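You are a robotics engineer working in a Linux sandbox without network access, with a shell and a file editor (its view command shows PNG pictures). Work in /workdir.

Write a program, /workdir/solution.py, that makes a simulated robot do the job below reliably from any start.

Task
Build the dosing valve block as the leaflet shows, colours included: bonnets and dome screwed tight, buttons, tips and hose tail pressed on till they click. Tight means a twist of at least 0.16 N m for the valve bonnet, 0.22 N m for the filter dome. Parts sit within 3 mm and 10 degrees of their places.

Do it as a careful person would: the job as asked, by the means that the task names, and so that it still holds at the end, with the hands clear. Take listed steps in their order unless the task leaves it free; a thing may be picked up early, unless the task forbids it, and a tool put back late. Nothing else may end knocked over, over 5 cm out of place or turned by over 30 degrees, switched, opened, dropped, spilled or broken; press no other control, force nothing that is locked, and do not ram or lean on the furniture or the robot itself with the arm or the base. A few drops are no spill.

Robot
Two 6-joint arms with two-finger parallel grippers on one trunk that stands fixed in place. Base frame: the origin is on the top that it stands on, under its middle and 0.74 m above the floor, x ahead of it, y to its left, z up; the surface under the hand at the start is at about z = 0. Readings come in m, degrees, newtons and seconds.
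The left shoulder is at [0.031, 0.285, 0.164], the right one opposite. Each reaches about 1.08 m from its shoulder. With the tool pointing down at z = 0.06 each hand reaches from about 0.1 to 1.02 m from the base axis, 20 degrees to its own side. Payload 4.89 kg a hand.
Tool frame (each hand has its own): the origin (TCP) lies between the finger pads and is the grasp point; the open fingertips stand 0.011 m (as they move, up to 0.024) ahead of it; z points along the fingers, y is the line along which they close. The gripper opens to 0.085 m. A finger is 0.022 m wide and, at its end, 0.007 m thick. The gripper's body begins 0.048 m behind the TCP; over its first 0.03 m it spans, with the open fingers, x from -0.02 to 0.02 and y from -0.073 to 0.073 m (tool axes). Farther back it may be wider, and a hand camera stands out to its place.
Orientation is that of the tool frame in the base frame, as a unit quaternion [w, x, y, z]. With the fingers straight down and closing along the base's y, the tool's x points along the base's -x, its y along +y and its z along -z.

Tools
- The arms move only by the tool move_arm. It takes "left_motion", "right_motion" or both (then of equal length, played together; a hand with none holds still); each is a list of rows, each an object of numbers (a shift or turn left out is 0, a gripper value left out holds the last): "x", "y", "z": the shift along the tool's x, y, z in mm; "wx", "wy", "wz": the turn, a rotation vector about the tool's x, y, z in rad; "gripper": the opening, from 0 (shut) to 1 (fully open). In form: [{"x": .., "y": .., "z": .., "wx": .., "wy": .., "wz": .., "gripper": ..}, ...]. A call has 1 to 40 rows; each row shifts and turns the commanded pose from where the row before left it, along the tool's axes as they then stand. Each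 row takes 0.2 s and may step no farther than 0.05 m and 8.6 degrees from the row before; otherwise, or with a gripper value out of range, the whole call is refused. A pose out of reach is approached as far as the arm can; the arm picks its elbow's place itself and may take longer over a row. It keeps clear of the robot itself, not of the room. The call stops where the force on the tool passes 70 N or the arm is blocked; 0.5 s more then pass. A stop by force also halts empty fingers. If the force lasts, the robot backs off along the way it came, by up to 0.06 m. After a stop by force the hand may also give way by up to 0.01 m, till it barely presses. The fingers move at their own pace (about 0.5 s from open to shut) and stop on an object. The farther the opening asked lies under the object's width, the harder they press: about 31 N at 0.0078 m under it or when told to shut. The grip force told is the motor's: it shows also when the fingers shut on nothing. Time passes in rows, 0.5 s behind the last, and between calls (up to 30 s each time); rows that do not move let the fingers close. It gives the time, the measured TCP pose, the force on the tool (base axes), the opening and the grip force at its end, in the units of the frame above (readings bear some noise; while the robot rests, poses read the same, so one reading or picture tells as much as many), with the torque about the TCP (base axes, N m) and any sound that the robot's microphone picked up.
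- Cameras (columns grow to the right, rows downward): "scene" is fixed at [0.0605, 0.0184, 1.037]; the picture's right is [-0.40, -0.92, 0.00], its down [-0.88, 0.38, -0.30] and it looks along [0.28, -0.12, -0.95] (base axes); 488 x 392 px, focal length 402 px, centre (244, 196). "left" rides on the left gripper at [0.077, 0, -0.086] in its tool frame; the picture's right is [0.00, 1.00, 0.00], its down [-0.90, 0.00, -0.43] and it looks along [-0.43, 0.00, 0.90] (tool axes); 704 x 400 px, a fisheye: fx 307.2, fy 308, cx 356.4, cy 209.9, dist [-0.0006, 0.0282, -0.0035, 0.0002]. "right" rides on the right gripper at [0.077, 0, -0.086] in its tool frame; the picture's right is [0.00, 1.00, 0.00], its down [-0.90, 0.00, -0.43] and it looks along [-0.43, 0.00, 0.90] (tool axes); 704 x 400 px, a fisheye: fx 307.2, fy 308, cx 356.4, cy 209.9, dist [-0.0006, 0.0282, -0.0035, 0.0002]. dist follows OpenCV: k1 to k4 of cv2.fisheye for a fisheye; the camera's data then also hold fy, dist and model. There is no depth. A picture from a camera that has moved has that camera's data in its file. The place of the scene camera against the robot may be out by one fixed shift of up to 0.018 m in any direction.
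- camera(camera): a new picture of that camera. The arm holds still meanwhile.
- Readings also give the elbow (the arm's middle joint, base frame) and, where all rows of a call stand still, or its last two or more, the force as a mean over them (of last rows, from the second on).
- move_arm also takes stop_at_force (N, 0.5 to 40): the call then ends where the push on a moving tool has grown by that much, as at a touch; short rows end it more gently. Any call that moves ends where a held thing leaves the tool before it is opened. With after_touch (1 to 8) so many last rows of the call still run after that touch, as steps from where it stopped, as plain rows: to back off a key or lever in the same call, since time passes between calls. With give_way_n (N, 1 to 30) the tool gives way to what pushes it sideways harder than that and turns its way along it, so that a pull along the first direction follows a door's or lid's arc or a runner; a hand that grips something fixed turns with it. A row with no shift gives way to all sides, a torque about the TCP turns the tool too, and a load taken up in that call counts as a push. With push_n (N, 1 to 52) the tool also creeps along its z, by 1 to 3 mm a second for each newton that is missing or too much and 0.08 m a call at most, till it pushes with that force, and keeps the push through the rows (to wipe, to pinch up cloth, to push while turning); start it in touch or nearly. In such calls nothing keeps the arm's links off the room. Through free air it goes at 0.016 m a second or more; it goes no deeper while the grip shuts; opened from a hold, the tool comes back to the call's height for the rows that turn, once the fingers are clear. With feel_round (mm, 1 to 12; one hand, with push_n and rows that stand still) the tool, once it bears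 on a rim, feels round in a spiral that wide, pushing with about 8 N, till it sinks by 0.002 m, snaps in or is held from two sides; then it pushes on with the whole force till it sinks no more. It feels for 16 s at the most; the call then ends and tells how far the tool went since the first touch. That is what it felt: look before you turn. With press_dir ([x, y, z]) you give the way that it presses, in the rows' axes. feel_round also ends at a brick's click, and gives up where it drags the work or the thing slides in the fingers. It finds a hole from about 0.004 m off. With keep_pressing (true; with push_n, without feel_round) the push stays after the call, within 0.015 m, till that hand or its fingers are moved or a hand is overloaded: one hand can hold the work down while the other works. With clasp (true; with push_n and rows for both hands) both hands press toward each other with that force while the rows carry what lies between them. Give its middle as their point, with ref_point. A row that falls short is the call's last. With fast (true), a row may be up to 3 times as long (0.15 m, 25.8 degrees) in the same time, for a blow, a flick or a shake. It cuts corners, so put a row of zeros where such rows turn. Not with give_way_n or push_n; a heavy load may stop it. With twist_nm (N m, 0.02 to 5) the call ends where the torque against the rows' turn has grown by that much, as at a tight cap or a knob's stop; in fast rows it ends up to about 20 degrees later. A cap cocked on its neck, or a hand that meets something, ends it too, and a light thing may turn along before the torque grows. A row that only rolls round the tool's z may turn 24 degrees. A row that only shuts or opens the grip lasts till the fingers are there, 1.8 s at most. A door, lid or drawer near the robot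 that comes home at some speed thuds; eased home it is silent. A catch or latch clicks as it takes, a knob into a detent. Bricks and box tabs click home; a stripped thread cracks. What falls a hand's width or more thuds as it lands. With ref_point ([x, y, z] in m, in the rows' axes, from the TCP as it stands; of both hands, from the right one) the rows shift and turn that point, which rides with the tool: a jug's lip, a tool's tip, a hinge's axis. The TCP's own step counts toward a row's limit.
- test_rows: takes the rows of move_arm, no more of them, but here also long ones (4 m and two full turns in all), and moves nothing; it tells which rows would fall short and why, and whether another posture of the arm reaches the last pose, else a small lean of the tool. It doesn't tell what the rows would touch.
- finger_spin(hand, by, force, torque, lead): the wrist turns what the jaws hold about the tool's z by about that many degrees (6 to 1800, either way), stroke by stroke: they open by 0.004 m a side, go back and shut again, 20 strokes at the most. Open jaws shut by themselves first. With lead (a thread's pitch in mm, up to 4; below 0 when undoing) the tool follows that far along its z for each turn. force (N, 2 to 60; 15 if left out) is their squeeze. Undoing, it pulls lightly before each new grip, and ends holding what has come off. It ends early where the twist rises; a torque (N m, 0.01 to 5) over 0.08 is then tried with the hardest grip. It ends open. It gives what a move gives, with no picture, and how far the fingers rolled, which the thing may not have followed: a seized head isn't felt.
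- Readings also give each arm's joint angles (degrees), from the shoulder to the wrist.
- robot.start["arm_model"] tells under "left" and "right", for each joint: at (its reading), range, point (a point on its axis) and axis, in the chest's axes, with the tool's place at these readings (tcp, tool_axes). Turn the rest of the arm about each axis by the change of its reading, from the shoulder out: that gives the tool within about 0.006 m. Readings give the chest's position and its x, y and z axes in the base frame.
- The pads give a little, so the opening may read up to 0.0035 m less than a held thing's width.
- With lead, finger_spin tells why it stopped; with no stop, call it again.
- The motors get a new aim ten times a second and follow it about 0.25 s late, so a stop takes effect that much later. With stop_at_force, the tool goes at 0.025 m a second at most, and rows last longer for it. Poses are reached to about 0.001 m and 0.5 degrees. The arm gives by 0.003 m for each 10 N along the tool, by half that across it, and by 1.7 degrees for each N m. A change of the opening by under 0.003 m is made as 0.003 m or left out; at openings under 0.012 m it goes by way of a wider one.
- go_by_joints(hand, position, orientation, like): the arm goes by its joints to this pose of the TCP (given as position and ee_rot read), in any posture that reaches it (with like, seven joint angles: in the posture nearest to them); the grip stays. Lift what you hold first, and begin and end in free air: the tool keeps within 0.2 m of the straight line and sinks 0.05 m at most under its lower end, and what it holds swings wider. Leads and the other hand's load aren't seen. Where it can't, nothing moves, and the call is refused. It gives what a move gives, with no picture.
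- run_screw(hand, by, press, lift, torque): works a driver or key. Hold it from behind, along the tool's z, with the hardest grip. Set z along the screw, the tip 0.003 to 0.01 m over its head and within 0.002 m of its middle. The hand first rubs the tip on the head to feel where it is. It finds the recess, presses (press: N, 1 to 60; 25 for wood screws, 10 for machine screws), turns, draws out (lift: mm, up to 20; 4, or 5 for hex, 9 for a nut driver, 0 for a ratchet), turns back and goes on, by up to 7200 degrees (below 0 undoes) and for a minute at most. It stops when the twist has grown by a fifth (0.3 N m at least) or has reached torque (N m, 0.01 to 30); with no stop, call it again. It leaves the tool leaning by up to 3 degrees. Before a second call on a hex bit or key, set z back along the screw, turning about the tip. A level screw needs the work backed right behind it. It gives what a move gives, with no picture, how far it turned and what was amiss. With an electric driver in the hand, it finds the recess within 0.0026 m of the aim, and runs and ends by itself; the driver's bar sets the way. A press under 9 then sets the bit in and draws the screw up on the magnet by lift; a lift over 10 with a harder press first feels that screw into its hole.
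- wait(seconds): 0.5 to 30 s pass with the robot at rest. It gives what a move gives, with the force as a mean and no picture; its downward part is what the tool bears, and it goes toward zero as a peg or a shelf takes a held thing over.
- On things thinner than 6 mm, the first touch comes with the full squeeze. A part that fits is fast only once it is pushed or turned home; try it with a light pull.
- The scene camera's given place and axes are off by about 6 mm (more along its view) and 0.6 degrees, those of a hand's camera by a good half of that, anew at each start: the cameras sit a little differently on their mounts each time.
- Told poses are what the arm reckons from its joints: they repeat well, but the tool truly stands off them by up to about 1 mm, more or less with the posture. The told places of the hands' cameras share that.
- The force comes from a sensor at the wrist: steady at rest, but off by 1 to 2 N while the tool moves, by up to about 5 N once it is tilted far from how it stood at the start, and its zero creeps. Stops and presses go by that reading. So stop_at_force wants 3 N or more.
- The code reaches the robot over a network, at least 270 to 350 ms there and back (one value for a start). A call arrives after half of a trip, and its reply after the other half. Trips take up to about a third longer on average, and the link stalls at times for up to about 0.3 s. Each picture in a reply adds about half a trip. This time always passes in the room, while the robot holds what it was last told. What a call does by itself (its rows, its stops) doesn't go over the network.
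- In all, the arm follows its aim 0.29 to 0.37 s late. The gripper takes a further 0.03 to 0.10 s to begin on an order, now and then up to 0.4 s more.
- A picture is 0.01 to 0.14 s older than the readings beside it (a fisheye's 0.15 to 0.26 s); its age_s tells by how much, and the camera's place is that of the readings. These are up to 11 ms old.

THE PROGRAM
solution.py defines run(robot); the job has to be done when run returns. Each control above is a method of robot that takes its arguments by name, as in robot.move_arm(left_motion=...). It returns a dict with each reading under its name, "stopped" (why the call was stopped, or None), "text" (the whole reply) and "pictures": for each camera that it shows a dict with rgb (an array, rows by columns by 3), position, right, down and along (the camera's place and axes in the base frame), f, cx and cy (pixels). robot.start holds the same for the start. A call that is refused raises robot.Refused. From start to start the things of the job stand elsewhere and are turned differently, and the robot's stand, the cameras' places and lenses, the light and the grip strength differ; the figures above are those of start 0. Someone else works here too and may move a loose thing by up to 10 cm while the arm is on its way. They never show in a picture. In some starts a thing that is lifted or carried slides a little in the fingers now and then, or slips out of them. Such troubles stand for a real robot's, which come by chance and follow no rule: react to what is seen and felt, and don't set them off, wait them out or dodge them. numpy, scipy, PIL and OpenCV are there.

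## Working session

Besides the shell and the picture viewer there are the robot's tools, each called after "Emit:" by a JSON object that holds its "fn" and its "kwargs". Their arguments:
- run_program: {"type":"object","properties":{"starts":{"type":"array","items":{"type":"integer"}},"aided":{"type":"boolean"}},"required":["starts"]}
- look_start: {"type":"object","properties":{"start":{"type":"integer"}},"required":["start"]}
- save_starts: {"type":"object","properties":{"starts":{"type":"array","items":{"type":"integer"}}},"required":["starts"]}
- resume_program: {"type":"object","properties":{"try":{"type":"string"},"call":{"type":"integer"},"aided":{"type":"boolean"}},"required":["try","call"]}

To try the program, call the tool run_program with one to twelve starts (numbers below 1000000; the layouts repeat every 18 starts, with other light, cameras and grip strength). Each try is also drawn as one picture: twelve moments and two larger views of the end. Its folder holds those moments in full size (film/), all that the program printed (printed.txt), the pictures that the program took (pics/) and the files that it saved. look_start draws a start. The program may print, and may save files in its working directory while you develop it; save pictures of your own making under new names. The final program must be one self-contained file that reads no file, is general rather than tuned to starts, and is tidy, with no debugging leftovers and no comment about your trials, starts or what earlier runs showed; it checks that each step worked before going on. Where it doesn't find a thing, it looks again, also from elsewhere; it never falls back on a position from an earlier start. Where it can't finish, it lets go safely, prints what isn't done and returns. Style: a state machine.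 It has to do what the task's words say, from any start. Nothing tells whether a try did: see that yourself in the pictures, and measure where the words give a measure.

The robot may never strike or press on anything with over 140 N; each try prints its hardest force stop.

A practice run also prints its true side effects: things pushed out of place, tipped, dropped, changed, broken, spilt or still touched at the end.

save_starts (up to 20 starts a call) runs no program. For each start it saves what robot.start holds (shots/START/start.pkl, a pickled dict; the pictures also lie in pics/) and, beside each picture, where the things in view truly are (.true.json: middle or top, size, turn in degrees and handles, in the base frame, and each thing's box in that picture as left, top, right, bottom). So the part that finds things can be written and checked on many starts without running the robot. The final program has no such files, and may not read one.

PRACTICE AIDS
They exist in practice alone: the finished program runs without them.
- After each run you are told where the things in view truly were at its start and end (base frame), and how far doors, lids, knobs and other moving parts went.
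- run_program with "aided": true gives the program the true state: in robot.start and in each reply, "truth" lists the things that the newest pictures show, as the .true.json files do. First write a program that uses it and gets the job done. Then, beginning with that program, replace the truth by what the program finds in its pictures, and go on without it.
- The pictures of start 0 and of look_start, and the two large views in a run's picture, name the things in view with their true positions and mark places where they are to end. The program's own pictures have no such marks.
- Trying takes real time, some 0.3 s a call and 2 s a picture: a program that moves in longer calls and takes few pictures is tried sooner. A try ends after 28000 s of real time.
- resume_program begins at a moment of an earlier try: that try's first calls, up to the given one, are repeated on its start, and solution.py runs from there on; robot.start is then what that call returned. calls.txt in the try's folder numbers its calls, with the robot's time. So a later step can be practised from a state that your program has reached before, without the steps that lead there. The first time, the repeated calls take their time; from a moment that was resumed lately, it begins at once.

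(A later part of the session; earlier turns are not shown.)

```bash
cd /workdir && cat src/d_shapes.py src/e_parts.py src/g_finding.py src/h_steps.py
```

```text
# ---------------------------------------------------------------- turned shapes

class Shape:
    """A turned part. Its profile runs from the foot's middle round to the top's middle.

    Each row holds a radius, a height and the paint of the stretch that begins there:
    "" where its colour tells nothing, None where its edges tell nothing either.
    par is the share of its outline that a picture usually bears out.
    """

    def __init__(self, name, paint, profile, par=0.7):
        self.name, self.par = name, par
        self.corners = np.array([row[:2] for row in profile], float)
        self.paints = [row[2] for row in profile[:-1]]
        self.radius, self.height = self.corners.max(axis=0)
        self.paint = paint
        self.sections = np.array([(max(a[0], b[0]), a[1], b[1])
                                  for a, b in zip(self.corners, self.corners[1:]) if b[1] > a[1]]).reshape(-1, 3)
        self.bore, self.reach = self.corners[:, 0].min(), np.hypot(self.radius, self.height / 2)
        self.solid = np.zeros((1000, 400), np.uint8)
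        cv2.fillPoly(self.solid, [np.round(10 * self.corners + [0, 100]).astype(np.int32)], 1)
        self.solid = cv2.erode(self.solid, np.ones((5, 5), np.uint8))
        self.looks = {}

    def shows(self, points, eye):
        """Which points of the surface the part doesn't hide itself."""
        walk = points[:, None] + unit(eye - points)[:, None] * np.arange(0.8, 75, 0.8)[:, None]
        out = np.minimum(10 * np.hypot(walk[..., 0], walk[..., 1]), 399).astype(int)
        return ~self.solid[np.clip(10 * walk[..., 2] + 100, 0, 999).astype(int), out].any(axis=1)

    def look(self, eye_out, eye_up):
        """The outline (points, tangents) and the faces (points, paints) seen from the +x side."""
        slant = round(np.degrees(np.arctan2(eye_out, eye_up - self.height / 2)) / 4)
        far = round(6 * np.log(np.hypot(eye_out, eye_up - self.height / 2)))
        if (slant, far) not in self.looks:
            eye = np.exp(far / 6) * about_y(4 * slant + 0.1)[:, 2] + self.height / 2 * UP
            self.looks[slant, far] = (*self.outline(eye), *self.faces(eye))
        return self.looks[slant, far]

    def outline(self, eye):
        stretches = np.diff(self.corners, axis=0)
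        normals = unit(stretches[:, ::-1] * [1, -1])
        spacing = max(1.6, self.radius / 7)
        points, tangents = [], []
        for k, (r, z) in enumerate(self.corners[1:-1], start=1):
            if None in self.paints[k - 1:k + 1]:
                continue
            turn = np.linspace(0, 2 * np.pi, max(int(2 * np.pi * r / spacing), 8), endpoint=False)
            below, above = (n[0] * (eye[0] * np.cos(turn) - r) + n[1] * (eye[2] - z) > 0
                            for n in normals[k - 1:k + 1])
            crease = normals[k - 1] @ normals[k] < 0.5 or self.paints[k - 1] != self.paints[k]
            turn = turn[(below != above) | (below & crease)]
            points.append(round_axis(r, turn, z))
            tangents.append(round_axis(1, turn + np.pi / 2, 0))
        for corner, stretch, normal, paint in zip(self.corners, stretches, normals, self.paints):
            count = int(np.linalg.norm(stretch) / spacing)
            if normal[0] < 0.05 or not count or paint is None:
                continue
            r, z = (corner + ((np.arange(count) + 0.5) / count)[:, None] * stretch).T
            cosine = (r - normal[1] / normal[0] * (eye[2] - z)) / eye[0]
            r, z, cosine = (a[abs(cosine) < 1] for a in (r, z, cosine))
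            for turn in (np.arccos(cosine), -np.arccos(cosine)):
                points.append(round_axis(r, turn, z))
                tangents.append(unit(round_axis(stretch[0], turn, stretch[1])))
        points, tangents = np.vstack(points), np.vstack(tangents)
        shown = self.shows(points, eye)
        return points[shown], tangents[shown]

    def faces(self, eye):
        stretches = np.diff(self.corners, axis=0)
        areas = np.cumsum(np.linalg.norm(stretches, axis=1) * (self.corners[:-1, 0] + self.corners[1:, 0]))
        along = np.interp((np.arange(200) + 0.5) / 200, np.append(0, areas) / areas[-1], np.arange(len(self.corners)))
        k, turn = along.astype(int), 2.39996 * np.arange(200)
        r, z = (self.corners[k] + (along - k)[:, None] * stretches[k]).T
        points = round_axis(r, turn, z)
        facing = (unit(round_axis(stretches[k, 1], turn, -stretches[k, 0])) * unit(eye - points)).sum(axis=1)
        paints = np.array([paint or "" for paint in self.paints])[k]
        shown = (facing > 0.3) & self.shows(points, eye) & (paints != "")
        return points[shown], paints[shown]


def round_axis(radius, turn, height):
    return np.stack(np.broadcast_arrays(radius * np.cos(turn), radius * np.sin(turn), height + 0.0), axis=-1)


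@dataclass(eq=False)
class Thing:
    """A shape at a place: the middle of its length, and the way from its foot to its top."""
    shape: Shape
    centre: np.ndarray
    axis: np.ndarray
    score: float = 0.0

    def at(self, height):
        """The point on the axis at this height over the foot."""
        return self.centre + (height - self.shape.height / 2) * self.axis

    def seen_from(self, eye):
        foot = self.at(0)
        up = (eye - foot) @ self.axis
        out = eye - foot - up * self.axis + 1e-6
        axes = np.array([unit(out), np.cross(self.axis, unit(out)), self.axis])
        edges, tangents, faces, paints = self.shape.look(np.linalg.norm(out), up)
        return foot + edges @ axes, tangents @ axes, foot + faces @ axes, paints

    @property
    def lean(self):
        return angle_between(self.axis, UP)

    def distance(self, points):
        d = points - self.at(0)
        along = (d @ self.axis)[..., None]
        out = np.sqrt(np.maximum((d * d).sum(axis=-1, keepdims=True) - along ** 2, 0))
        radius, low, high = self.shape.sections.T
        outside = np.maximum(out - radius, self.shape.bore - out if self.shape.bore else -np.inf)
        return corner_distance(outside, np.maximum(low - along, along - high)).min(axis=-1)

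    def balls(self):
        heights = np.linspace(0.15, 0.85, 4) * self.shape.height
        return np.array([[*self.at(height), np.hypot(self.shape.radius, heights[0])] for height in heights])

    def held_at(self, pose):
        """This thing in the frame of a tool."""
        return replace(self, centre=(self.centre - pose.p) @ pose.R, axis=self.axis @ pose.R)

    def carried_by(self, pose):
        """This thing of a tool's frame in the base frame."""
        return replace(self, centre=pose.R @ self.centre + pose.p, axis=pose.R @ self.axis)

    def flipped(self):
        return replace(self, axis=-self.axis)

    def sinks_into(self, other):
        core = self.balls()[:, :3]
        return (other.distance(core) + self.distance(core)).min() < -2 or other.distance(core).min() < 0

    def overlaps(self, other):
        return self.sinks_into(other) or other.sinks_into(self) or np.linalg.norm(self.centre - other.centre) < 8


def stem(paint):
    return Shape("stem", paint, [
        (0, 0, paint), (2.8, 0, paint), (3.9, 1.6, paint), (3.9, 17, paint), (7, 24, paint), (9.8, 24, paint),
        (9.8, 29, paint), (3.9, 29, paint), (3.9, 70.3, paint), (2.8, 72, paint), (0, 72, None)])


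def button(paint):
    return Shape("button", paint, [
        (0, 8, None), (4.5, 8, ""), (4.5, 0, paint), (12.9, 0, paint), (12.9, 11, paint), (9.6, 14.6, paint),
        (0, 15, None)])


def nozzle(paint):
    return Shape("nozzle", paint, [
        (0, 0, paint), (5.8, 0, paint), (7, 2, paint), (7, 17, paint), (10.9, 17, paint), (10.9, 35, paint),
        (3.7, 35, "dark"), (3.7, 25, None), (0, 25, None)])


def tip(paint):
    return Shape("tip", paint, [
        (0, 0, paint), (2.4, 0, paint), (3.3, 1.6, paint), (3.3, 10.2, paint), (6.7, 10.2, paint),
        (6.7, 21.8, paint), (3.6, 21.8, paint), (2.7, 30, paint), (0, 30, None)], par=0.5)


GASKET = Shape("gasket", "orange", [
    (16.2, 2.5, "orange"), (16.2, 0, "orange"), (21.3, 0, "orange"), (21.3, 5, "orange"),
    (16.2, 5, "orange"), (16.2, 2.5, None)])
SEAT = Shape("seat", "green", [
    (0, 6.5, None), (4.2, 6.5, ""), (4.2, 0, "green"), (10, 0, "green"), (10.9, 1.5, "green"), (10.9, 14, "green"),
    (4.2, 14, ""), (4.2, 7.5, None), (0, 7.5, None)])
FILTER = Shape("filter", "teal", [
    (0, 0, "teal"), (8.7, 0, "teal"), (10, 1.5, "teal"), (10, 6, "grey"), (10, 36, "teal"), (10, 41, "teal"),
    (9.3, 42, "teal"), (0, 42, None)])
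SPRING = Shape("spring", "steel", [(0, 0, "steel"), (7.1, 0, "steel"), (7.1, 20, "steel"), (0, 20, None)], par=0.4)
DOME = Shape("dome", "black", [
    (0, 0, ""), (21, 0, "black"), (21, 8, ""), (19.3, 11, ""), (19.3, 56, ""), (0, 56, None)], par=0.55)
BONNET = Shape("bonnet", "white", [
    (0, 40, None), (16, 40, ""), (16, 0, "white"), (19.7, 0, "white"), (19.7, 48.5, ""), (18.7, 52, "white"),
    (4.2, 52, "dark"), (4.2, 44, None), (0, 44, None)])
TAIL = Shape("hose tail", "brass", [
    (0, 0, "brass"), (4.5, 0, "brass"), (5.5, 2, "brass"), (5.5, 11, "brass"), (9.7, 11, "brass"),
    (9.7, 21, "brass"), (5.8, 21, "brass"), (5.8, 40, "brass"), (5.1, 42, "brass"), (0, 42, None)], par=0.5)
AREA = Shape("area", None, [(0, 0, None), (110, 0, None), (110, 2, None), (0, 2, None)])   # of the table, to be looked at
STEMS = {paint: stem(paint) for paint in ("blue", "red")}
BUTTONS = {paint: button(paint) for paint in ("blue", "red")}
NOZZLES = {paint: nozzle(paint) for paint in ("white", "black")}
TIPS = {paint: tip(paint) for paint in ("yellow", "purple")}
SHAPES = [GASKET, SEAT, FILTER, SPRING, DOME, BONNET, TAIL,
          *STEMS.values(), *BUTTONS.values(), *NOZZLES.values(), *TIPS.values()]


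# ---------------------------------------------------------------- finding the parts

SURE, LIKELY, DOUBTFUL = 0.8, 0.5, 0.3      # scores of a match
LYING = {"stem": (98, 70), "nozzle": (90, 78), "hose tail": (90, 104), "gasket": ()}
RAISED = {"gasket": (0, 7), "hose tail": (0, 2), "tip": (0, 2)}       # by their stands
REVERSIBLE = ("spring", "gasket")


def resting(shape, point, axis):
    """The shape with this axis, lying or standing on the given point."""
    r, z = shape.corners.T
    drop = (r * np.hypot(axis[0], axis[1]) - (z - shape.height / 2) * axis[2]).max()
    return Thing(shape, point + drop * UP, axis)


def axes_at(leans, apart):
    return [about_z(heading) @ about_y(lean)[:, 2] for lean in leans for heading in range(0, 360, apart)]


def lying_axes(shape):
    """The ways in which a shape can lie: on its head, level, or with one end of it on the ground."""
    return [-UP, *axes_at(LYING.get(shape.name, (90,)), 15)]


def disc(radius, step):
    points = lattice(*[np.arange(-radius, radius + 0.1, step)] * 2, [0], 0)[:, :3]
    return points[np.linalg.norm(points, axis=1) <= radius]


def beats(match, other):
    """Whether one of two matches of the same part is the better. The clear dome can pass for a bonnet."""
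    if match.shape is DOME and other.shape is BONNET:
        return match.score > DOUBTFUL and np.linalg.norm(match.centre - other.centre) < 8
    return other.shape is match.shape and match.score >= other.score and match.overlaps(other)


class Finder:
    """Finds parts in a set of pictures, in which the given solids may hide them."""

    def __init__(self, bench, views, screens=()):
        self.bench, self.views, self.screens = bench, views, screens

    def shown(self, view, points):
        shown = view.sees(points) & self.bench.in_sight(view.eye, points)
        if self.screens and shown.any():
            rays = unit(view.eye - points)
            for screen in self.screens:
                ahead = ((screen.centre - points) * rays).sum(axis=1, keepdims=True)
                near = np.linalg.norm(points + np.maximum(ahead, 0) * rays - screen.centre, axis=1) < screen.shape.reach
                along = np.maximum(ahead[near] + screen.shape.reach * np.linspace(-1, 1, 25), 1.5)
                walk = points[near, None] + along[..., None] * rays[near, None]
                shown[near] &= screen.distance(walk).min(axis=1) > -0.2
        return shown

    def around(self, point):
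        """A finder with the three pictures that show a point best."""
        points = point + np.vstack([12 * np.eye(3), -12 * np.eye(3)[:2]])
        views = [view for view in self.views if (view.sees(points) & self.bench.in_sight(view.eye, points)).mean() > 0.6]
        return Finder(self.bench, sorted(views, key=lambda view: np.linalg.norm(view.eye - point))[:3], self.screens)

    def rate(self, thing, shifts):
        """How well the pictures bear out a thing's outline and paints, for each shifted copy of it."""
        total, weights = np.zeros(len(shifts)), 0.0
        for view in self.views:
            edges, tangents, faces, paints = thing.seen_from(view.eye)
            on_edge, on_face = np.split(self.shown(view, np.vstack([edges, faces])), [len(edges)])
            if on_edge.sum() < 8 or not on_face.any():
                continue
            thin = max(1, on_edge.sum() // 45) if len(shifts) > 1 else 1
            outline = view.support(edges[on_edge][::thin], tangents[on_edge][::thin], shifts)
            pixels, paints = view.project(faces[on_face][::thin] + shifts[:, None]), paints[on_face][::thin]
            colour = sum(view.read(paint, pixels[:, paints == paint]).sum(axis=1) for paint in set(paints)) / len(paints)
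            total += on_edge.mean() * outline * ramp(colour, 0.25, 0.9)
            weights += on_edge.mean()
        return total / max(weights, 0.5 * len(self.views), 0.5) / thing.shape.par

    def slid(self, thing, shifts):
        """The thing, shifted by the best of the given shifts."""
        scores = self.rate(thing, shifts)
        return replace(thing, centre=thing.centre + shifts[scores.argmax()], score=float(scores.max()))

    def edges_of(self, thing, reach):
        """For each piece of a thing's outline in each picture: where it is, and what View.find_edges tells."""
        pieces = [(np.zeros((0, 3)), np.zeros(0), np.zeros(0, bool), np.zeros((0, 3)))]
        for view in self.views:
            edges, tangents, _, _ = thing.seen_from(view.eye)
            seen = self.shown(view, edges)
            if seen.any():
                pieces.append((edges[seen], *view.find_edges(edges[seen], tangents[seen], reach)))
        return [np.concatenate(column) for column in zip(*pieces)]

    def snugness(self, thing):
        """The share of a thing's outline that lies right on an edge of the pictures."""
        _, offsets, found, _ = self.edges_of(thing, 2)
        return (found * np.exp(-(offsets / 0.7) ** 2)).sum() / (len(found) + 5)

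    def refine(self, thing, spread, axes=np.eye(3)):
        """Moves a thing onto the pictures' edges; spread says how far it may shift along and turn about the axes."""
        strayed = np.zeros(6)
        for reach in (4, 3, 2, 2):
            points, offsets, found, slopes = self.edges_of(thing, reach)
            slopes = np.hstack([slopes @ axes, np.radians(np.cross(points - thing.centre, slopes)) @ axes])
            # The errors along an outline hang together, so a picture counts as a few readings only.
            trust = min(1, np.sqrt((20 * len(self.views) + 1) / (found.sum() + 1)))
            step = robust_step(slopes[found], offsets[found], max(0.5, reach / 4), trust * np.array(spread), strayed)
            strayed += step
            thing = replace(thing, centre=thing.centre + axes @ step[:3], axis=rotation(axes @ step[3:]) @ thing.axis)
        return self.slid(thing, np.zeros((1, 3)))

    def settle(self, thing):
        """Refines a guess; a thing stands straight unless leaning fits it clearly better."""
        free = self.refine(thing, [6, 6, 2, 10, 10, 10])
        if abs(free.axis[2]) < 0.98:
            return free
        straight = self.refine(replace(free, axis=np.sign(free.axis[2]) * UP), [6, 6, 1, 0.01, 0.01, 0.01])
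        return free if free.score > straight.score + 0.06 else straight

    def search(self, shape, point, axes, radius, tries=3):
        """The best match of a shape near a point, resting with one of the given axes; None if there is none."""
        finder = self.around(point)
        if not finder.views:
            return None
        shifts = disc(radius, np.linalg.norm(finder.views[0].eye - point) / 125)
        grounds = self.bench.ground(point + shifts)
        guesses = [finder.slid(resting(shape, np.append(point[:2], ground + raised), axis), shifts[grounds == ground])
                   for ground, axis in product(set(grounds), axes)
                   for raised in (RAISED.get(shape.name, (0,)) if axis[2] > 0.9 else (0,))]
        guesses = sorted(guesses, key=lambda guess: -guess.score)[:tries]
        return max((finder.settle(guess) for guess in guesses if guess.score > 0.25),
                   key=lambda match: match.score, default=None)

    def tidied(self, thing):
        """The thing, no lower than the ground lets it be, and right side up if that is all the same."""
        if thing.shape.name in REVERSIBLE and thing.lean > 90:
            thing = thing.flipped()
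        lowest = resting(thing.shape, np.append(thing.centre[:2], self.bench.ground(thing.centre)), thing.axis).centre
        return replace(thing, centre=lowest) if 0 < lowest[2] - thing.centre[2] < 3 else thing

    def examine(self, shape, point, radius):
        """The best match of a shape that rests near a point in any way, with its two ends told apart."""
        match = self.search(shape, point, [UP, *lying_axes(shape), *axes_at((35, 72), 20)], radius, tries=6)
        if match and shape.name not in REVERSIBLE:
            ways = [match]
            for _ in range(3):
                ways.append(self.settle(self.slid(ways[-1].flipped(), np.outer(np.arange(-4, 4.1, 0.5), match.axis))))
            match = max(ways, key=lambda way: self.snugness(way) + way.score - 0.3 * (way.lean > 130))
        return match and self.tidied(match)

    def follow(self, thing):
        """Where a resting thing is now, if it has moved by a few millimetres at most."""
        spread = [2, 2, 0.3, 0.01, 0.01, 0.01 if thing.lean < 1 else 5]
        return max((self.refine(start, spread) for start in (thing, self.slid(thing, disc(6, 0.8)))),
                   key=lambda match: match.score - 0.03 * np.linalg.norm(match.centre - thing.centre))

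    def in_hand(self, thing, tool_R):
        """Where a held thing sits between the pads: about as it was taken, or where it has slid to."""
        swing = 0.01 if thing.shape is SPRING else 6        # its coils would pass for the ends of a leaning spring
        kept = self.refine(thing, [1, 0.3, 0.5, 0.5, swing / 6, 0.5], tool_R)
        shifts = np.outer(np.arange(-9, 9.1, 0.7), tool_R[:, 0])
        turned = [replace(thing, axis=rotation(k * swing * tool_R[:, 1]) @ thing.axis) for k in range(-4, 5)]
        start = max((self.slid(guess, shifts) for guess in turned), key=lambda guess: guess.score)
        slid = self.refine(start, [2, 0.3, 2, 0.5, swing, 0.5], tool_R)
        return slid if self.snugness(slid) > self.snugness(kept) + 0.15 else kept

    def in_place(self, step):
        """The part of a step as it sits in or over its place; None if it isn't there."""
        rises = np.arange(-2, step.rim - step.home + 2, 0.5)
        seen = self.slid(step.thing(self.bench.block, step.home), np.outer(rises, UP))
        seen = self.refine(seen, [0.3, 0.6, 3, 3, 3, 0.01])
        return seen if seen.score > DOUBTFUL else None

    def block_now(self):
        """The block as the pictures show it, if they bear that out; else as it was known."""
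        block = self.bench.block
        marks = self.refine(Landmarks(LANDMARKS[0][0], block.origin, block.R[:, 0]), [1, 1, 0.01, 0.01, 0.01, 0.2])
        return marks.block if self.snugness(marks) > 0.4 else block

    def survey(self, wanted, known):
        """Finds as many of each shape as wanted, keeping off the things already known."""
        plan = Plan(self.views, lambda points: self.bench.ground(points) + 11, self.bench.in_sight)
        free, clutter = self.bench.open_ground(plan.points), plan.clutter()
        matches = []
        for upright, shape in product((True, False), sorted(wanted, key=lambda shape: shape.paint in GREYS)):
            likely = cv2.GaussianBlur(plan.paint(shape.paint), (0, 0), shape.radius / 2 / plan.STEP)
            if shape.paint in GREYS:
                likely = clutter * (0.7 + likely) * (upright | (self.bench.stands.away > 6))
                for thing in known + [match for match in matches if match.score > SURE]:
                    likely *= thing.distance(plan.points) > 8
            radius = max(14, (0.7 if shape.paint in GREYS else 0.4) * shape.height)
            for spot in plan.peaks(likely * free, 0.06, 0.7 * shape.radius + 10, 50 if upright else 20):
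                sure = [match for match in matches if match.score > SURE]
                if not upright and sum(match.shape is shape for match in sure) >= wanted[shape]:
                    break
                if any(thing.distance(spot) < (8 if thing.shape is shape else 0) for thing in known + sure):
                    continue
                match = self.search(shape, spot, [UP] if upright else lying_axes(shape), radius)
                if match and self.bench.open_ground(match.centre) and not any(map(match.overlaps, known)):
                    matches = [other for other in matches if not beats(match, other)]
                    matches += [] if any(beats(other, match) for other in matches) else [match]
        found = []
        for match in sorted(matches, key=self.promise, reverse=True):
            if (match.score > DOUBTFUL and not any(map(match.overlaps, found))
                    and sum(thing.shape is match.shape for thing in found) < wanted[match.shape]):
                found.append(match)
        return [self.tidied(match) for match in found]

    def promise(self, match):
        """A match's score, less for what is rare: a part on its head, or on the block."""
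        on_block = self.bench.ground(match.centre) > self.bench.table + MAT_HEIGHT + 1
        return match.score * (1 - match.lean / 500) * (0.6 if on_block else 1)


# ---------------------------------------------------------------- the leaflet's steps

@dataclass(frozen=True)
class Step:
    """Where a part goes on the block. The heights are those of its foot over the block's top."""
    shape: Shape
    x: float
    y: float
    rim: float          # where it meets what it goes into or over
    caught: float       # from where on it can be let go
    home: float         # where it ends
    push: float = 0.0       # N, with which it is pushed there
    clicks: bool = False
    torque: float = 0.0     # N m, for a part that is screwed on

    def __str__(self):
        colour = f"{self.shape.paint} " if self.shape.name in ("stem", "button", "nozzle", "tip") else ""
        column = {LEFT: "left", MIDDLE: "middle", RIGHT: "right"}[self.y]
        return f"{colour}{self.shape.name} ({column})"

    @property
    def place(self):
        return self.x, self.y

    def thing(self, block, foot):
        return Thing(self.shape, block.point(self.x, self.y, foot + self.shape.height / 2), UP, 1.0)


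VALVES = {MIDDLE: ("blue", "white", "yellow"), RIGHT: ("red", "black", "purple")}
STEPS = [
    Step(GASKET, 0, LEFT, 18, 18.5, 0),
    *(Step(SEAT, 0, y, 16, 12.5, 10, push=6) for y in VALVES),
    Step(FILTER, 0, LEFT, 18, 13, 10, push=6),
    *(Step(STEMS[paints[0]], 0, y, 24, 8, 0, push=5) for y, paints in VALVES.items()),
    *(Step(SPRING, 0, y, 72, 45, 30) for y in VALVES),
    Step(DOME, 0, LEFT, 52, 13, 5.5, torque=0.3),
    *(Step(BONNET, 0, y, 72, 10, 2, torque=0.22) for y in VALVES),
    *(Step(BUTTONS[paints[0]], 0, y, 72, 68.5, 63.5, push=14, clicks=True) for y, paints in VALVES.items()),
    *(Step(NOZZLES[paints[1]], FRONT, y, 0, -8, -17, push=8) for y, paints in VALVES.items()),
    Step(TAIL, FRONT, LEFT, 0, -4, -9, push=16, clicks=True),
    *(Step(TIPS[paints[2]], FRONT, y, 18, 15, 8.5, push=15, clicks=True) for y, paints in VALVES.items())]


@dataclass(frozen=True)
class Hold:
    """How the jaws take a shape. The heights are counted along its axis."""
    width: float        # what they close on
    low: float          # the stretch that has this width
    high: float
    height: float       # the point that they aim at
    depth: float        # how far the fingertips reach past it
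    squeeze: float = 0.0    # the opening asked
    beside: float = 0.0     # how far off the axis they close

    def bears_out(self, gap):
        """Whether the shut jaws read as they do on the part."""
        return max(self.squeeze + 1.2, self.width - 4) < gap < self.width + 2


HOLDS = {"gasket": Hold(9.4, 0, 5, 2.5, 0.9, squeeze=6, beside=16.7),
         "seat": Hold(21.8, 1.5, 14, 11, 3, squeeze=16.5),
         "filter": Hold(20, 0, 42, 31, 6),
         "stem": Hold(7.8, 29, 70, 54, 7),
         "spring": Hold(14.2, 0, 20, 13, 5),
         "dome": Hold(38.6, 11, 56, 38, 7),
         "bonnet": Hold(39.4, 0, 50, 38, 7),
         "button": Hold(25.8, 0, 11, 8, 4),
         "nozzle": Hold(21.8, 17, 35, 27, 5),
         "hose tail": Hold(11.6, 21, 41, 32, 7),
         "tip": Hold(13.4, 10, 22, 16.3, 3.5)}
YIELDING = ("spring", "gasket")     # can't be rubbed round a rim
TOPPLING = ("stem", "hose tail", "tip")     # can't be stood on the mat
```

```bash
cd /workdir && cat src/i_planning.py
```

```text
# ---------------------------------------------------------------- planning

TOUCH = 0.7             # the least room that a planned pose leaves
HOVER = 45.0            # over a grasp
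CLEAR = 22.0            # of a held part over the rim that it is to pass
TALLEST = 92.0          # what a loose part may reach over the table
SHOVE = 25.0
HEADINGS = np.arange(-210, 211, 15)


@dataclass
class Grasp:
    arm: Arm
    pose: Pose          # where the jaws close
    hold: Hold
    opening: float      # with which they come down
    held: Thing         # the part in the tool's frame
    goal: Pose = None   # where the part is let go
    staged: bool = False    # whether that is a spot on the mat, from where it is taken anew

    @property
    def width(self):
        return self.hold.width

    @property
    def by_the_ends(self):
        return abs(self.held.axis[1]) > 0.7

    @property
    def slant(self):
        """The tilt of the tool at which the part is upright."""
        return float(np.degrees(np.arctan2(self.held.axis[0], -self.held.axis[2])))

    @property
    def rights(self):
        """Whether the arm can tilt the part upright."""
        return not self.by_the_ends and -62 < self.slant < 72

    def pose_for(self, centre, heading, tilt):
        """The tool pose that brings the part's middle to a point."""
        pose = Pose(centre, heading, tilt)
        return pose.shifted(-pose.R @ self.held.centre)


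class Planner:
    """Chooses poses and ways that keep the arms off the bench, the given things and each other.

    shake adds that much chance to the costs, so that a new try differs from the last.
    """

    def __init__(self, bench, arms, things, shake=0.0):
        self.bench, self.arms, self.things = bench, arms, things
        self.centres = np.array([thing.centre for thing in things]).reshape(-1, 1, 3)
        self.reaches = np.array([thing.shape.reach for thing in things])
        self.resting = {arm: arm_balls(arm.side, arm.rest) for arm in arms}
        self.shake, self.dice = shake, np.random.default_rng(int(shake))

    def room(self, arm, pose, gap, held=None):
        """The least distance of the hand and what it holds from anything, less a margin for the bulk."""
        limbs = arm_balls(arm.side, pose)
        if limbs is None or arm.bars(pose):
            return -np.inf
        hand = [finger_balls(round(min(gap, FULL_GAP), 1)), HAND_BODY + [0, 0, 0, 5]] + ([held.balls()] if held else [])
        hand = carried(np.vstack(hand), pose)
        balls = np.vstack([hand, limbs[:-8] + [0, 0, 0, 10]])
        points, radii = balls[:, :3], balls[:, 3]
        near = (np.linalg.norm(points - self.centres, axis=-1) - radii).min(axis=1) - self.reaches < 15
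        solids = self.bench.solids + [thing for thing, is_near in zip(self.things, near) if is_near]
        other = next(balls for owner, balls in self.resting.items() if owner is not arm)
        return min(gap_between(limbs, other) - 30, gap_between(hand, limbs[-8:]) - 14,
                   *((solid.distance(points) - radii).min() for solid in solids))

    def finger_room(self, pose, gap, *solids):
        """The least distance of the fingers from the things and from the given solids."""
        balls = carried(finger_balls(round(gap, 1)), pose)
        near = [thing for thing in self.things if np.linalg.norm(thing.centre - pose.p) < 110]
        return min(((solid.distance(balls[:, :3]) - balls[:, 3]).min() for solid in (*near, *solids)), default=np.inf)

    def route(self, arm, goal, gap, held=None):
        """The stops of a free way up, across and down to a pose; None if there is none."""
        if arm.bars(goal):
            return None
        start, hub = arm.pose, Pose(np.array([330.0, 170 * arm.side, 0]))
        height = max(start.p[2], goal.p[2])
        if np.linalg.norm((goal.p - start.p)[:2]) > 40:
            hang = np.linalg.norm(held.centre) + held.shape.reach if held else 0
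            height = max(height, self.bench.table + TALLEST + max(hang, fingertip(0)))
        for margin in (10, 3):
            for via in ([], [replace(start, tilt=0), replace(goal, tilt=0)], [hub]):
                for lift in (0, 20, 45, 80, 130):
                    stops = [pose.at_height(height + lift) for pose in (start, *via, goal)]
                    poses = stops[:1] + [pose for a, b in zip(stops, stops[1:]) for pose in eased(a, b, 16)]
                    if all(self.room(arm, pose, gap, held) > margin for pose in poses):
                        return stops + [goal]
        return None

    def viewpoints(self, arm, thing, direction):
        """Free poses from which the camera sees a thing from about this direction, the best first."""
        options = []
        for heading, tilt in product(HEADINGS[::2], (-25, -12, 0, 14, 28, 45, 62)):
            pose = Pose(thing.centre, heading, tilt)
            miss = angle_between(pose.R @ arm.camera.told_R[:, 2], -direction)
            cost = miss + 0.05 * abs(heading - arm.pose.heading) + 0.04 * abs(heading) + 0.05 * abs(tilt)
            options += [(cost + 0.3 * more, pose.shifted(pose.R @ [-6, 0, -24 - thing.shape.reach - more]))
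                        for more in (0, 25, 60, 110)]
        for _, pose in sorted(options, key=lambda option: option[0]):
            eye = pose.p + pose.R @ arm.camera.told_p
            if (self.bench.in_sight(eye, thing.centre)
                    and all(self.room(arm, pose.shifted(rise * UP), FULL_GAP) > 6 for rise in (0, 25))):
                yield pose

    def grasps(self, thing, choices, cost_of):
        """The free ones of the given ways to take a thing, the best first; cost_of may rule one out by None."""
        queue = [(cost + self.shake * self.dice.random(), k, 0, grasp) for k, (cost, grasp) in enumerate(choices)]
        heapq.heapify(queue)
        whole = Planner(self.bench, self.arms, self.things + [thing])
        while queue:
            cost, k, stage, grasp = heapq.heappop(queue)
            if stage == 2:
                yield grasp
                continue
            more = self.cost_of_room(grasp, whole) if stage else cost_of(grasp)
            if more is not None:
                heapq.heappush(queue, (cost + more, k, stage + 1, grasp))

    def cost_of_room(self, grasp, whole):
        """None where the hand can't come down, shut and lift; whole is a planner that also knows the part."""
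        arm, pose = grasp.arm, grasp.pose
        if not all(whole.room(arm, pose.shifted(rise * UP), grasp.opening) > TOUCH for rise in (0, 15, HOVER)):
            return None
        shut = self.finger_room(pose, grasp.width)
        if (shut < 1.5 or whole.room(arm, pose, grasp.width + 3) < -0.5
                or self.room(arm, pose.at_height(190), grasp.opening) < 20):
            return None
        return 12 * sum([shut < 4, *(self.room(arm, pose, grasp.opening + wider) < TOUCH for wider in (3, 6))])

    def above_ground(self, pose, width):
        """The pose, raised so far that the fingertips clear the ground."""
        corners = carried(lattice([-11, 11], [-width / 2 - 3, width / 2 + 3], [fingertip(width)], 0), pose)[:, :3]
        return pose.shifted(max(0, (self.bench.ground(corners) + TOUCH + 0.2 - corners[:, 2]).max()) * UP)

    def ways_across(self, thing):
        """Poses at which the pads close on enough of a thing's sides, each with its cost."""
        hold = HOLDS[thing.shape.name]
        plumb = abs(thing.axis[2]) > 0.99
        headings = HEADINGS if plumb else heading_of(thing.axis) + np.arange(-360, 361, 180)
        tilts = (0, 12, -12, 25, -25, 40, 55, -45, 65) if plumb else range(-60, 71, 5)
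        if thing.shape is GASKET and thing.at(0)[2] - self.bench.ground(thing.centre) > 3:
            # Its wall is taken between the rails on which it lies.
            headings = self.bench.block.heading + np.array([-105, -90, -75, 75, 90, 105])
        shifts = [(0, 0), (3, 0), (6, 0)] if plumb else list(product(np.arange(-12, 13, 2.0), (0, 3)))
        band = np.array([thing.at(height) for height in np.arange(hold.low + 0.25, hold.high, 0.5)])
        tip = fingertip(hold.width)
        for heading, tilt in product(headings[abs(headings) < 235], tilts):
            aimed = Pose(thing.at(hold.height), heading, tilt)
            R = aimed.R
            aimed = self.above_ground(aimed.shifted(R @ [0, hold.beside, hold.depth - tip]), hold.width)
            for slide, rise in shifts:
                pose = aimed.shifted(slide * thing.axis + rise * UP)
                x, _, z = ((band - pose.p) @ R).T
                contact = 0.5 * ((abs(x) < 10) & (z < tip - 0.8)).sum()
                if contact >= min(4.5, 0.5 * (hold.high - hold.low)):
                    cost = 2.5 * max(0, 10 - contact) + (2 if plumb else 0.4) * abs(slide) + 2 * rise
                    yield cost, pose, hold, thing.held_at(pose)

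    def ways_along(self, thing):
        """Poses at which the pads close on the ends of a lying thing, each with its cost."""
        shape = thing.shape
        hold = Hold(shape.height, 0, shape.height, shape.height / 2, 0)
        headings = heading_of(thing.axis) + np.arange(-270, 271, 180)
        for heading, tilt, depth in product(headings[abs(headings) < 235], range(-40, 41, 10), (0.8, 0.3, -0.2)):
            pose = Pose(thing.centre, heading, tilt)
            pose = self.above_ground(pose.shifted(pose.R[:, 2] * (depth * shape.radius - fingertip(hold.width))), hold.width)
            held = thing.held_at(pose)
            past = fingertip(hold.width) - held.centre[2]
            if past + shape.sections[[0, -1], 0].min() > 5 and abs(held.centre[0]) < 8:
                yield 80 - 20 * past / shape.radius, pose, hold, held

    def choices(self, thing):
        """The conceivable ways to take a thing, each with its cost."""
        ways = list(self.ways_across(thing))
        if thing.shape.name in REVERSIBLE and thing.lean > 30:
            ways += self.ways_across(thing.flipped())
        elif 80 < thing.lean < 100:
            ways += self.ways_along(thing)
        return [(cost + 0.08 * abs(pose.heading) + 4 * (12 - spare) + 10 * arm.parked
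                 + 0.1 * max(0, -arm.side * (pose.p[1] + 30)), Grasp(arm, pose, hold, hold.width + spare, held))
                for (cost, pose, hold, held), arm, spare in product(ways, self.arms, (12, 7))]

    def cost_to_right(self, grasp):
        if not grasp.rights:
            return None
        tilt, slant = grasp.pose.tilt, grasp.slant
        return abs(tilt) if abs(slant - tilt) < 10 else ((tilt - 15) ** 2 + (slant - 10) ** 2) / 100

    def cost_to_fit(self, grasp, step):
        """None where the fingers are in the way, or where a part to be screwed isn't held along the tool."""
        if not grasp.rights or (step.torque and abs(grasp.slant) > 13):
            return None
        pose = grasp.pose_for(step.thing(self.bench.block, step.caught).centre, 0, grasp.slant)
        if self.finger_room(pose, grasp.width, self.bench.steps[-1], *self.bench.bosses) < TOUCH:
            return None
        return self.cost_to_right(grasp)

    def way_in(self, grasp, step):
        """The pose at which a grasp has brought its part far enough into its place; None if there is none."""
        centre, width = step.thing(self.bench.block, step.caught).centre, grasp.width
        for heading in sorted(HEADINGS, key=lambda heading: abs(heading) + 0.3 * abs(heading - grasp.pose.heading)):
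            pose = grasp.pose_for(centre, heading, grasp.slant)
            if all(self.room(grasp.arm, pose.shifted(rise * UP), gap) > TOUCH for rise, gap in (
                    (0, width), (0, width + 8), (20, width + 8), (step.rim - step.caught + 50, width))):
                return pose
        return None

    def free_spots(self, near):
        """Points on the mat with room around them."""
        x, y = np.meshgrid(np.arange(-200.0, 51, 10), np.arange(-360.0, 361, 10))
        points = self.bench.block.point(x.ravel(), y.ravel(), MAT_HEIGHT - BLOCK_HEIGHT)
        solids = [*self.bench.steps[1:], *self.bench.fixtures, self.bench.stands, self.bench.bystanders, *self.things]
        room = np.min([solid.distance(points + 10 * UP) for solid in solids], axis=0)
        costs = np.where(room > 34, np.linalg.norm(points - near, axis=1) - 8 * np.minimum(room, 55), np.inf)
        while np.isfinite(costs.min()):
            spot = points[costs.argmin()]
            yield spot
            costs[np.linalg.norm(points - spot, axis=1) < 50] = np.inf

    def ways_down(self, grasp, upright):
        """Poses that stand or lay the held part on the mat, each with the part as it then rests."""
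        tilt = grasp.slant
        if not upright:
            tilt = grasp.pose.tilt if grasp.by_the_ends else min(wrap(tilt + np.array([-90, 90])), key=abs)
        headings = sorted(HEADINGS[::2], key=lambda heading: abs(heading - grasp.pose.heading) + 0.5 * abs(heading))
        for spot in islice(self.free_spots(grasp.pose.p), 6):
            for heading in headings:
                rested = resting(grasp.held.shape, spot, Pose(spot, heading, tilt).R @ grasp.held.axis)
                pose = grasp.pose_for(rested.centre, heading, tilt)
                if all(self.room(grasp.arm, pose.shifted((rise + 1.5) * UP), grasp.width + wider) > TOUCH
                       for rise, wider in ((0, 0), (0, 10), (HOVER + 40, 10))):
                    yield pose, rested
                    if upright:
                        break

    def plan(self, thing, step, regrasps=2):
        """A grasp that fits the thing, or else sets it down so that it can be fitted; None if there is none."""
        choices = self.choices(thing)
        for grasp in islice(self.grasps(thing, choices, lambda grasp: self.cost_to_fit(grasp, step)), 20):
            goal = self.way_in(grasp, step)
            if goal:
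                return replace(grasp, goal=goal)
        for more, upright in product(range(regrasps), (True, False)):
            if upright and thing.shape.name in TOPPLING or not upright and step.torque and not more:
                continue
            cost_of = self.cost_to_right if upright else lambda grasp: 0.5 * abs(grasp.pose.tilt)
            ways = ((grasp, *way) for grasp in islice(self.grasps(thing, choices, cost_of), 20)
                    for way in self.ways_down(grasp, upright))
            for grasp, goal, rested in islice(ways, 4 if more or upright else 14):
                if self.plan(rested, step, more):
                    return replace(grasp, goal=goal, staged=True)
        return None

    def shoves(self, thing):
        """Ways to push a thing into the open with shut fingers, the best first: the arm, from where and to where."""
        bench, options = self.bench, []
        foot = np.append(thing.centre[:2], bench.ground(thing.centre))
        solids = [*(step for step in bench.steps if step.distance(step.centre * [1, 1, 0] + (foot[2] + 1) * UP) < 0),
                  *bench.fixtures, bench.stands, bench.bystanders, *self.things]
        for heading in heading_of(thing.axis) + np.arange(0, 360, 30):
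            path = thing.centre + np.outer(np.arange(10, SHOVE + 1, 5), level(heading))
            room = np.min([solid.distance(path) for solid in solids], axis=0)
            if room.min() > thing.shape.radius:
                lengthwise = abs(level(heading) @ thing.axis)
                options.append((self.shake * self.dice.random() - min(room[-1], 45) - 25 * lengthwise, heading))
        for (_, heading), arm in product(sorted(options), self.arms):
            way = level(heading)
            for tilt, turn, rise in product((0, 30, 50), sorted(HEADINGS[::2], key=abs)[:7], (1, 5, 9.5)):
                pose = Pose(foot, turn, tilt)
                pose = self.above_ground(pose.shifted(-fingertip(0) * pose.R[:, 2]), 0).shifted(rise * UP)
                poses = [pose.shifted(along * way) for along in np.arange(-thing.shape.reach - 26, 0, 3)]
                depths = np.array([(balls[:, 3] - thing.distance(balls[:, :3])).max()
                                   for balls in (carried(finger_balls(0), pose) for pose in poses)])
                if depths[0] < -3 and depths.max() > 3:
                    touch = poses[np.argmax(depths > 0)]
                    start, end = touch.shifted(-9 * way), touch.shifted(SHOVE * way)
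                    passed = [start.shifted(HOVER * UP), start, *eased(start, end, 8), end.shifted(HOVER * UP)]
                    if all(self.room(arm, pose, 0) > TOUCH for pose in passed):
                        yield arm, start, end
                        break
```

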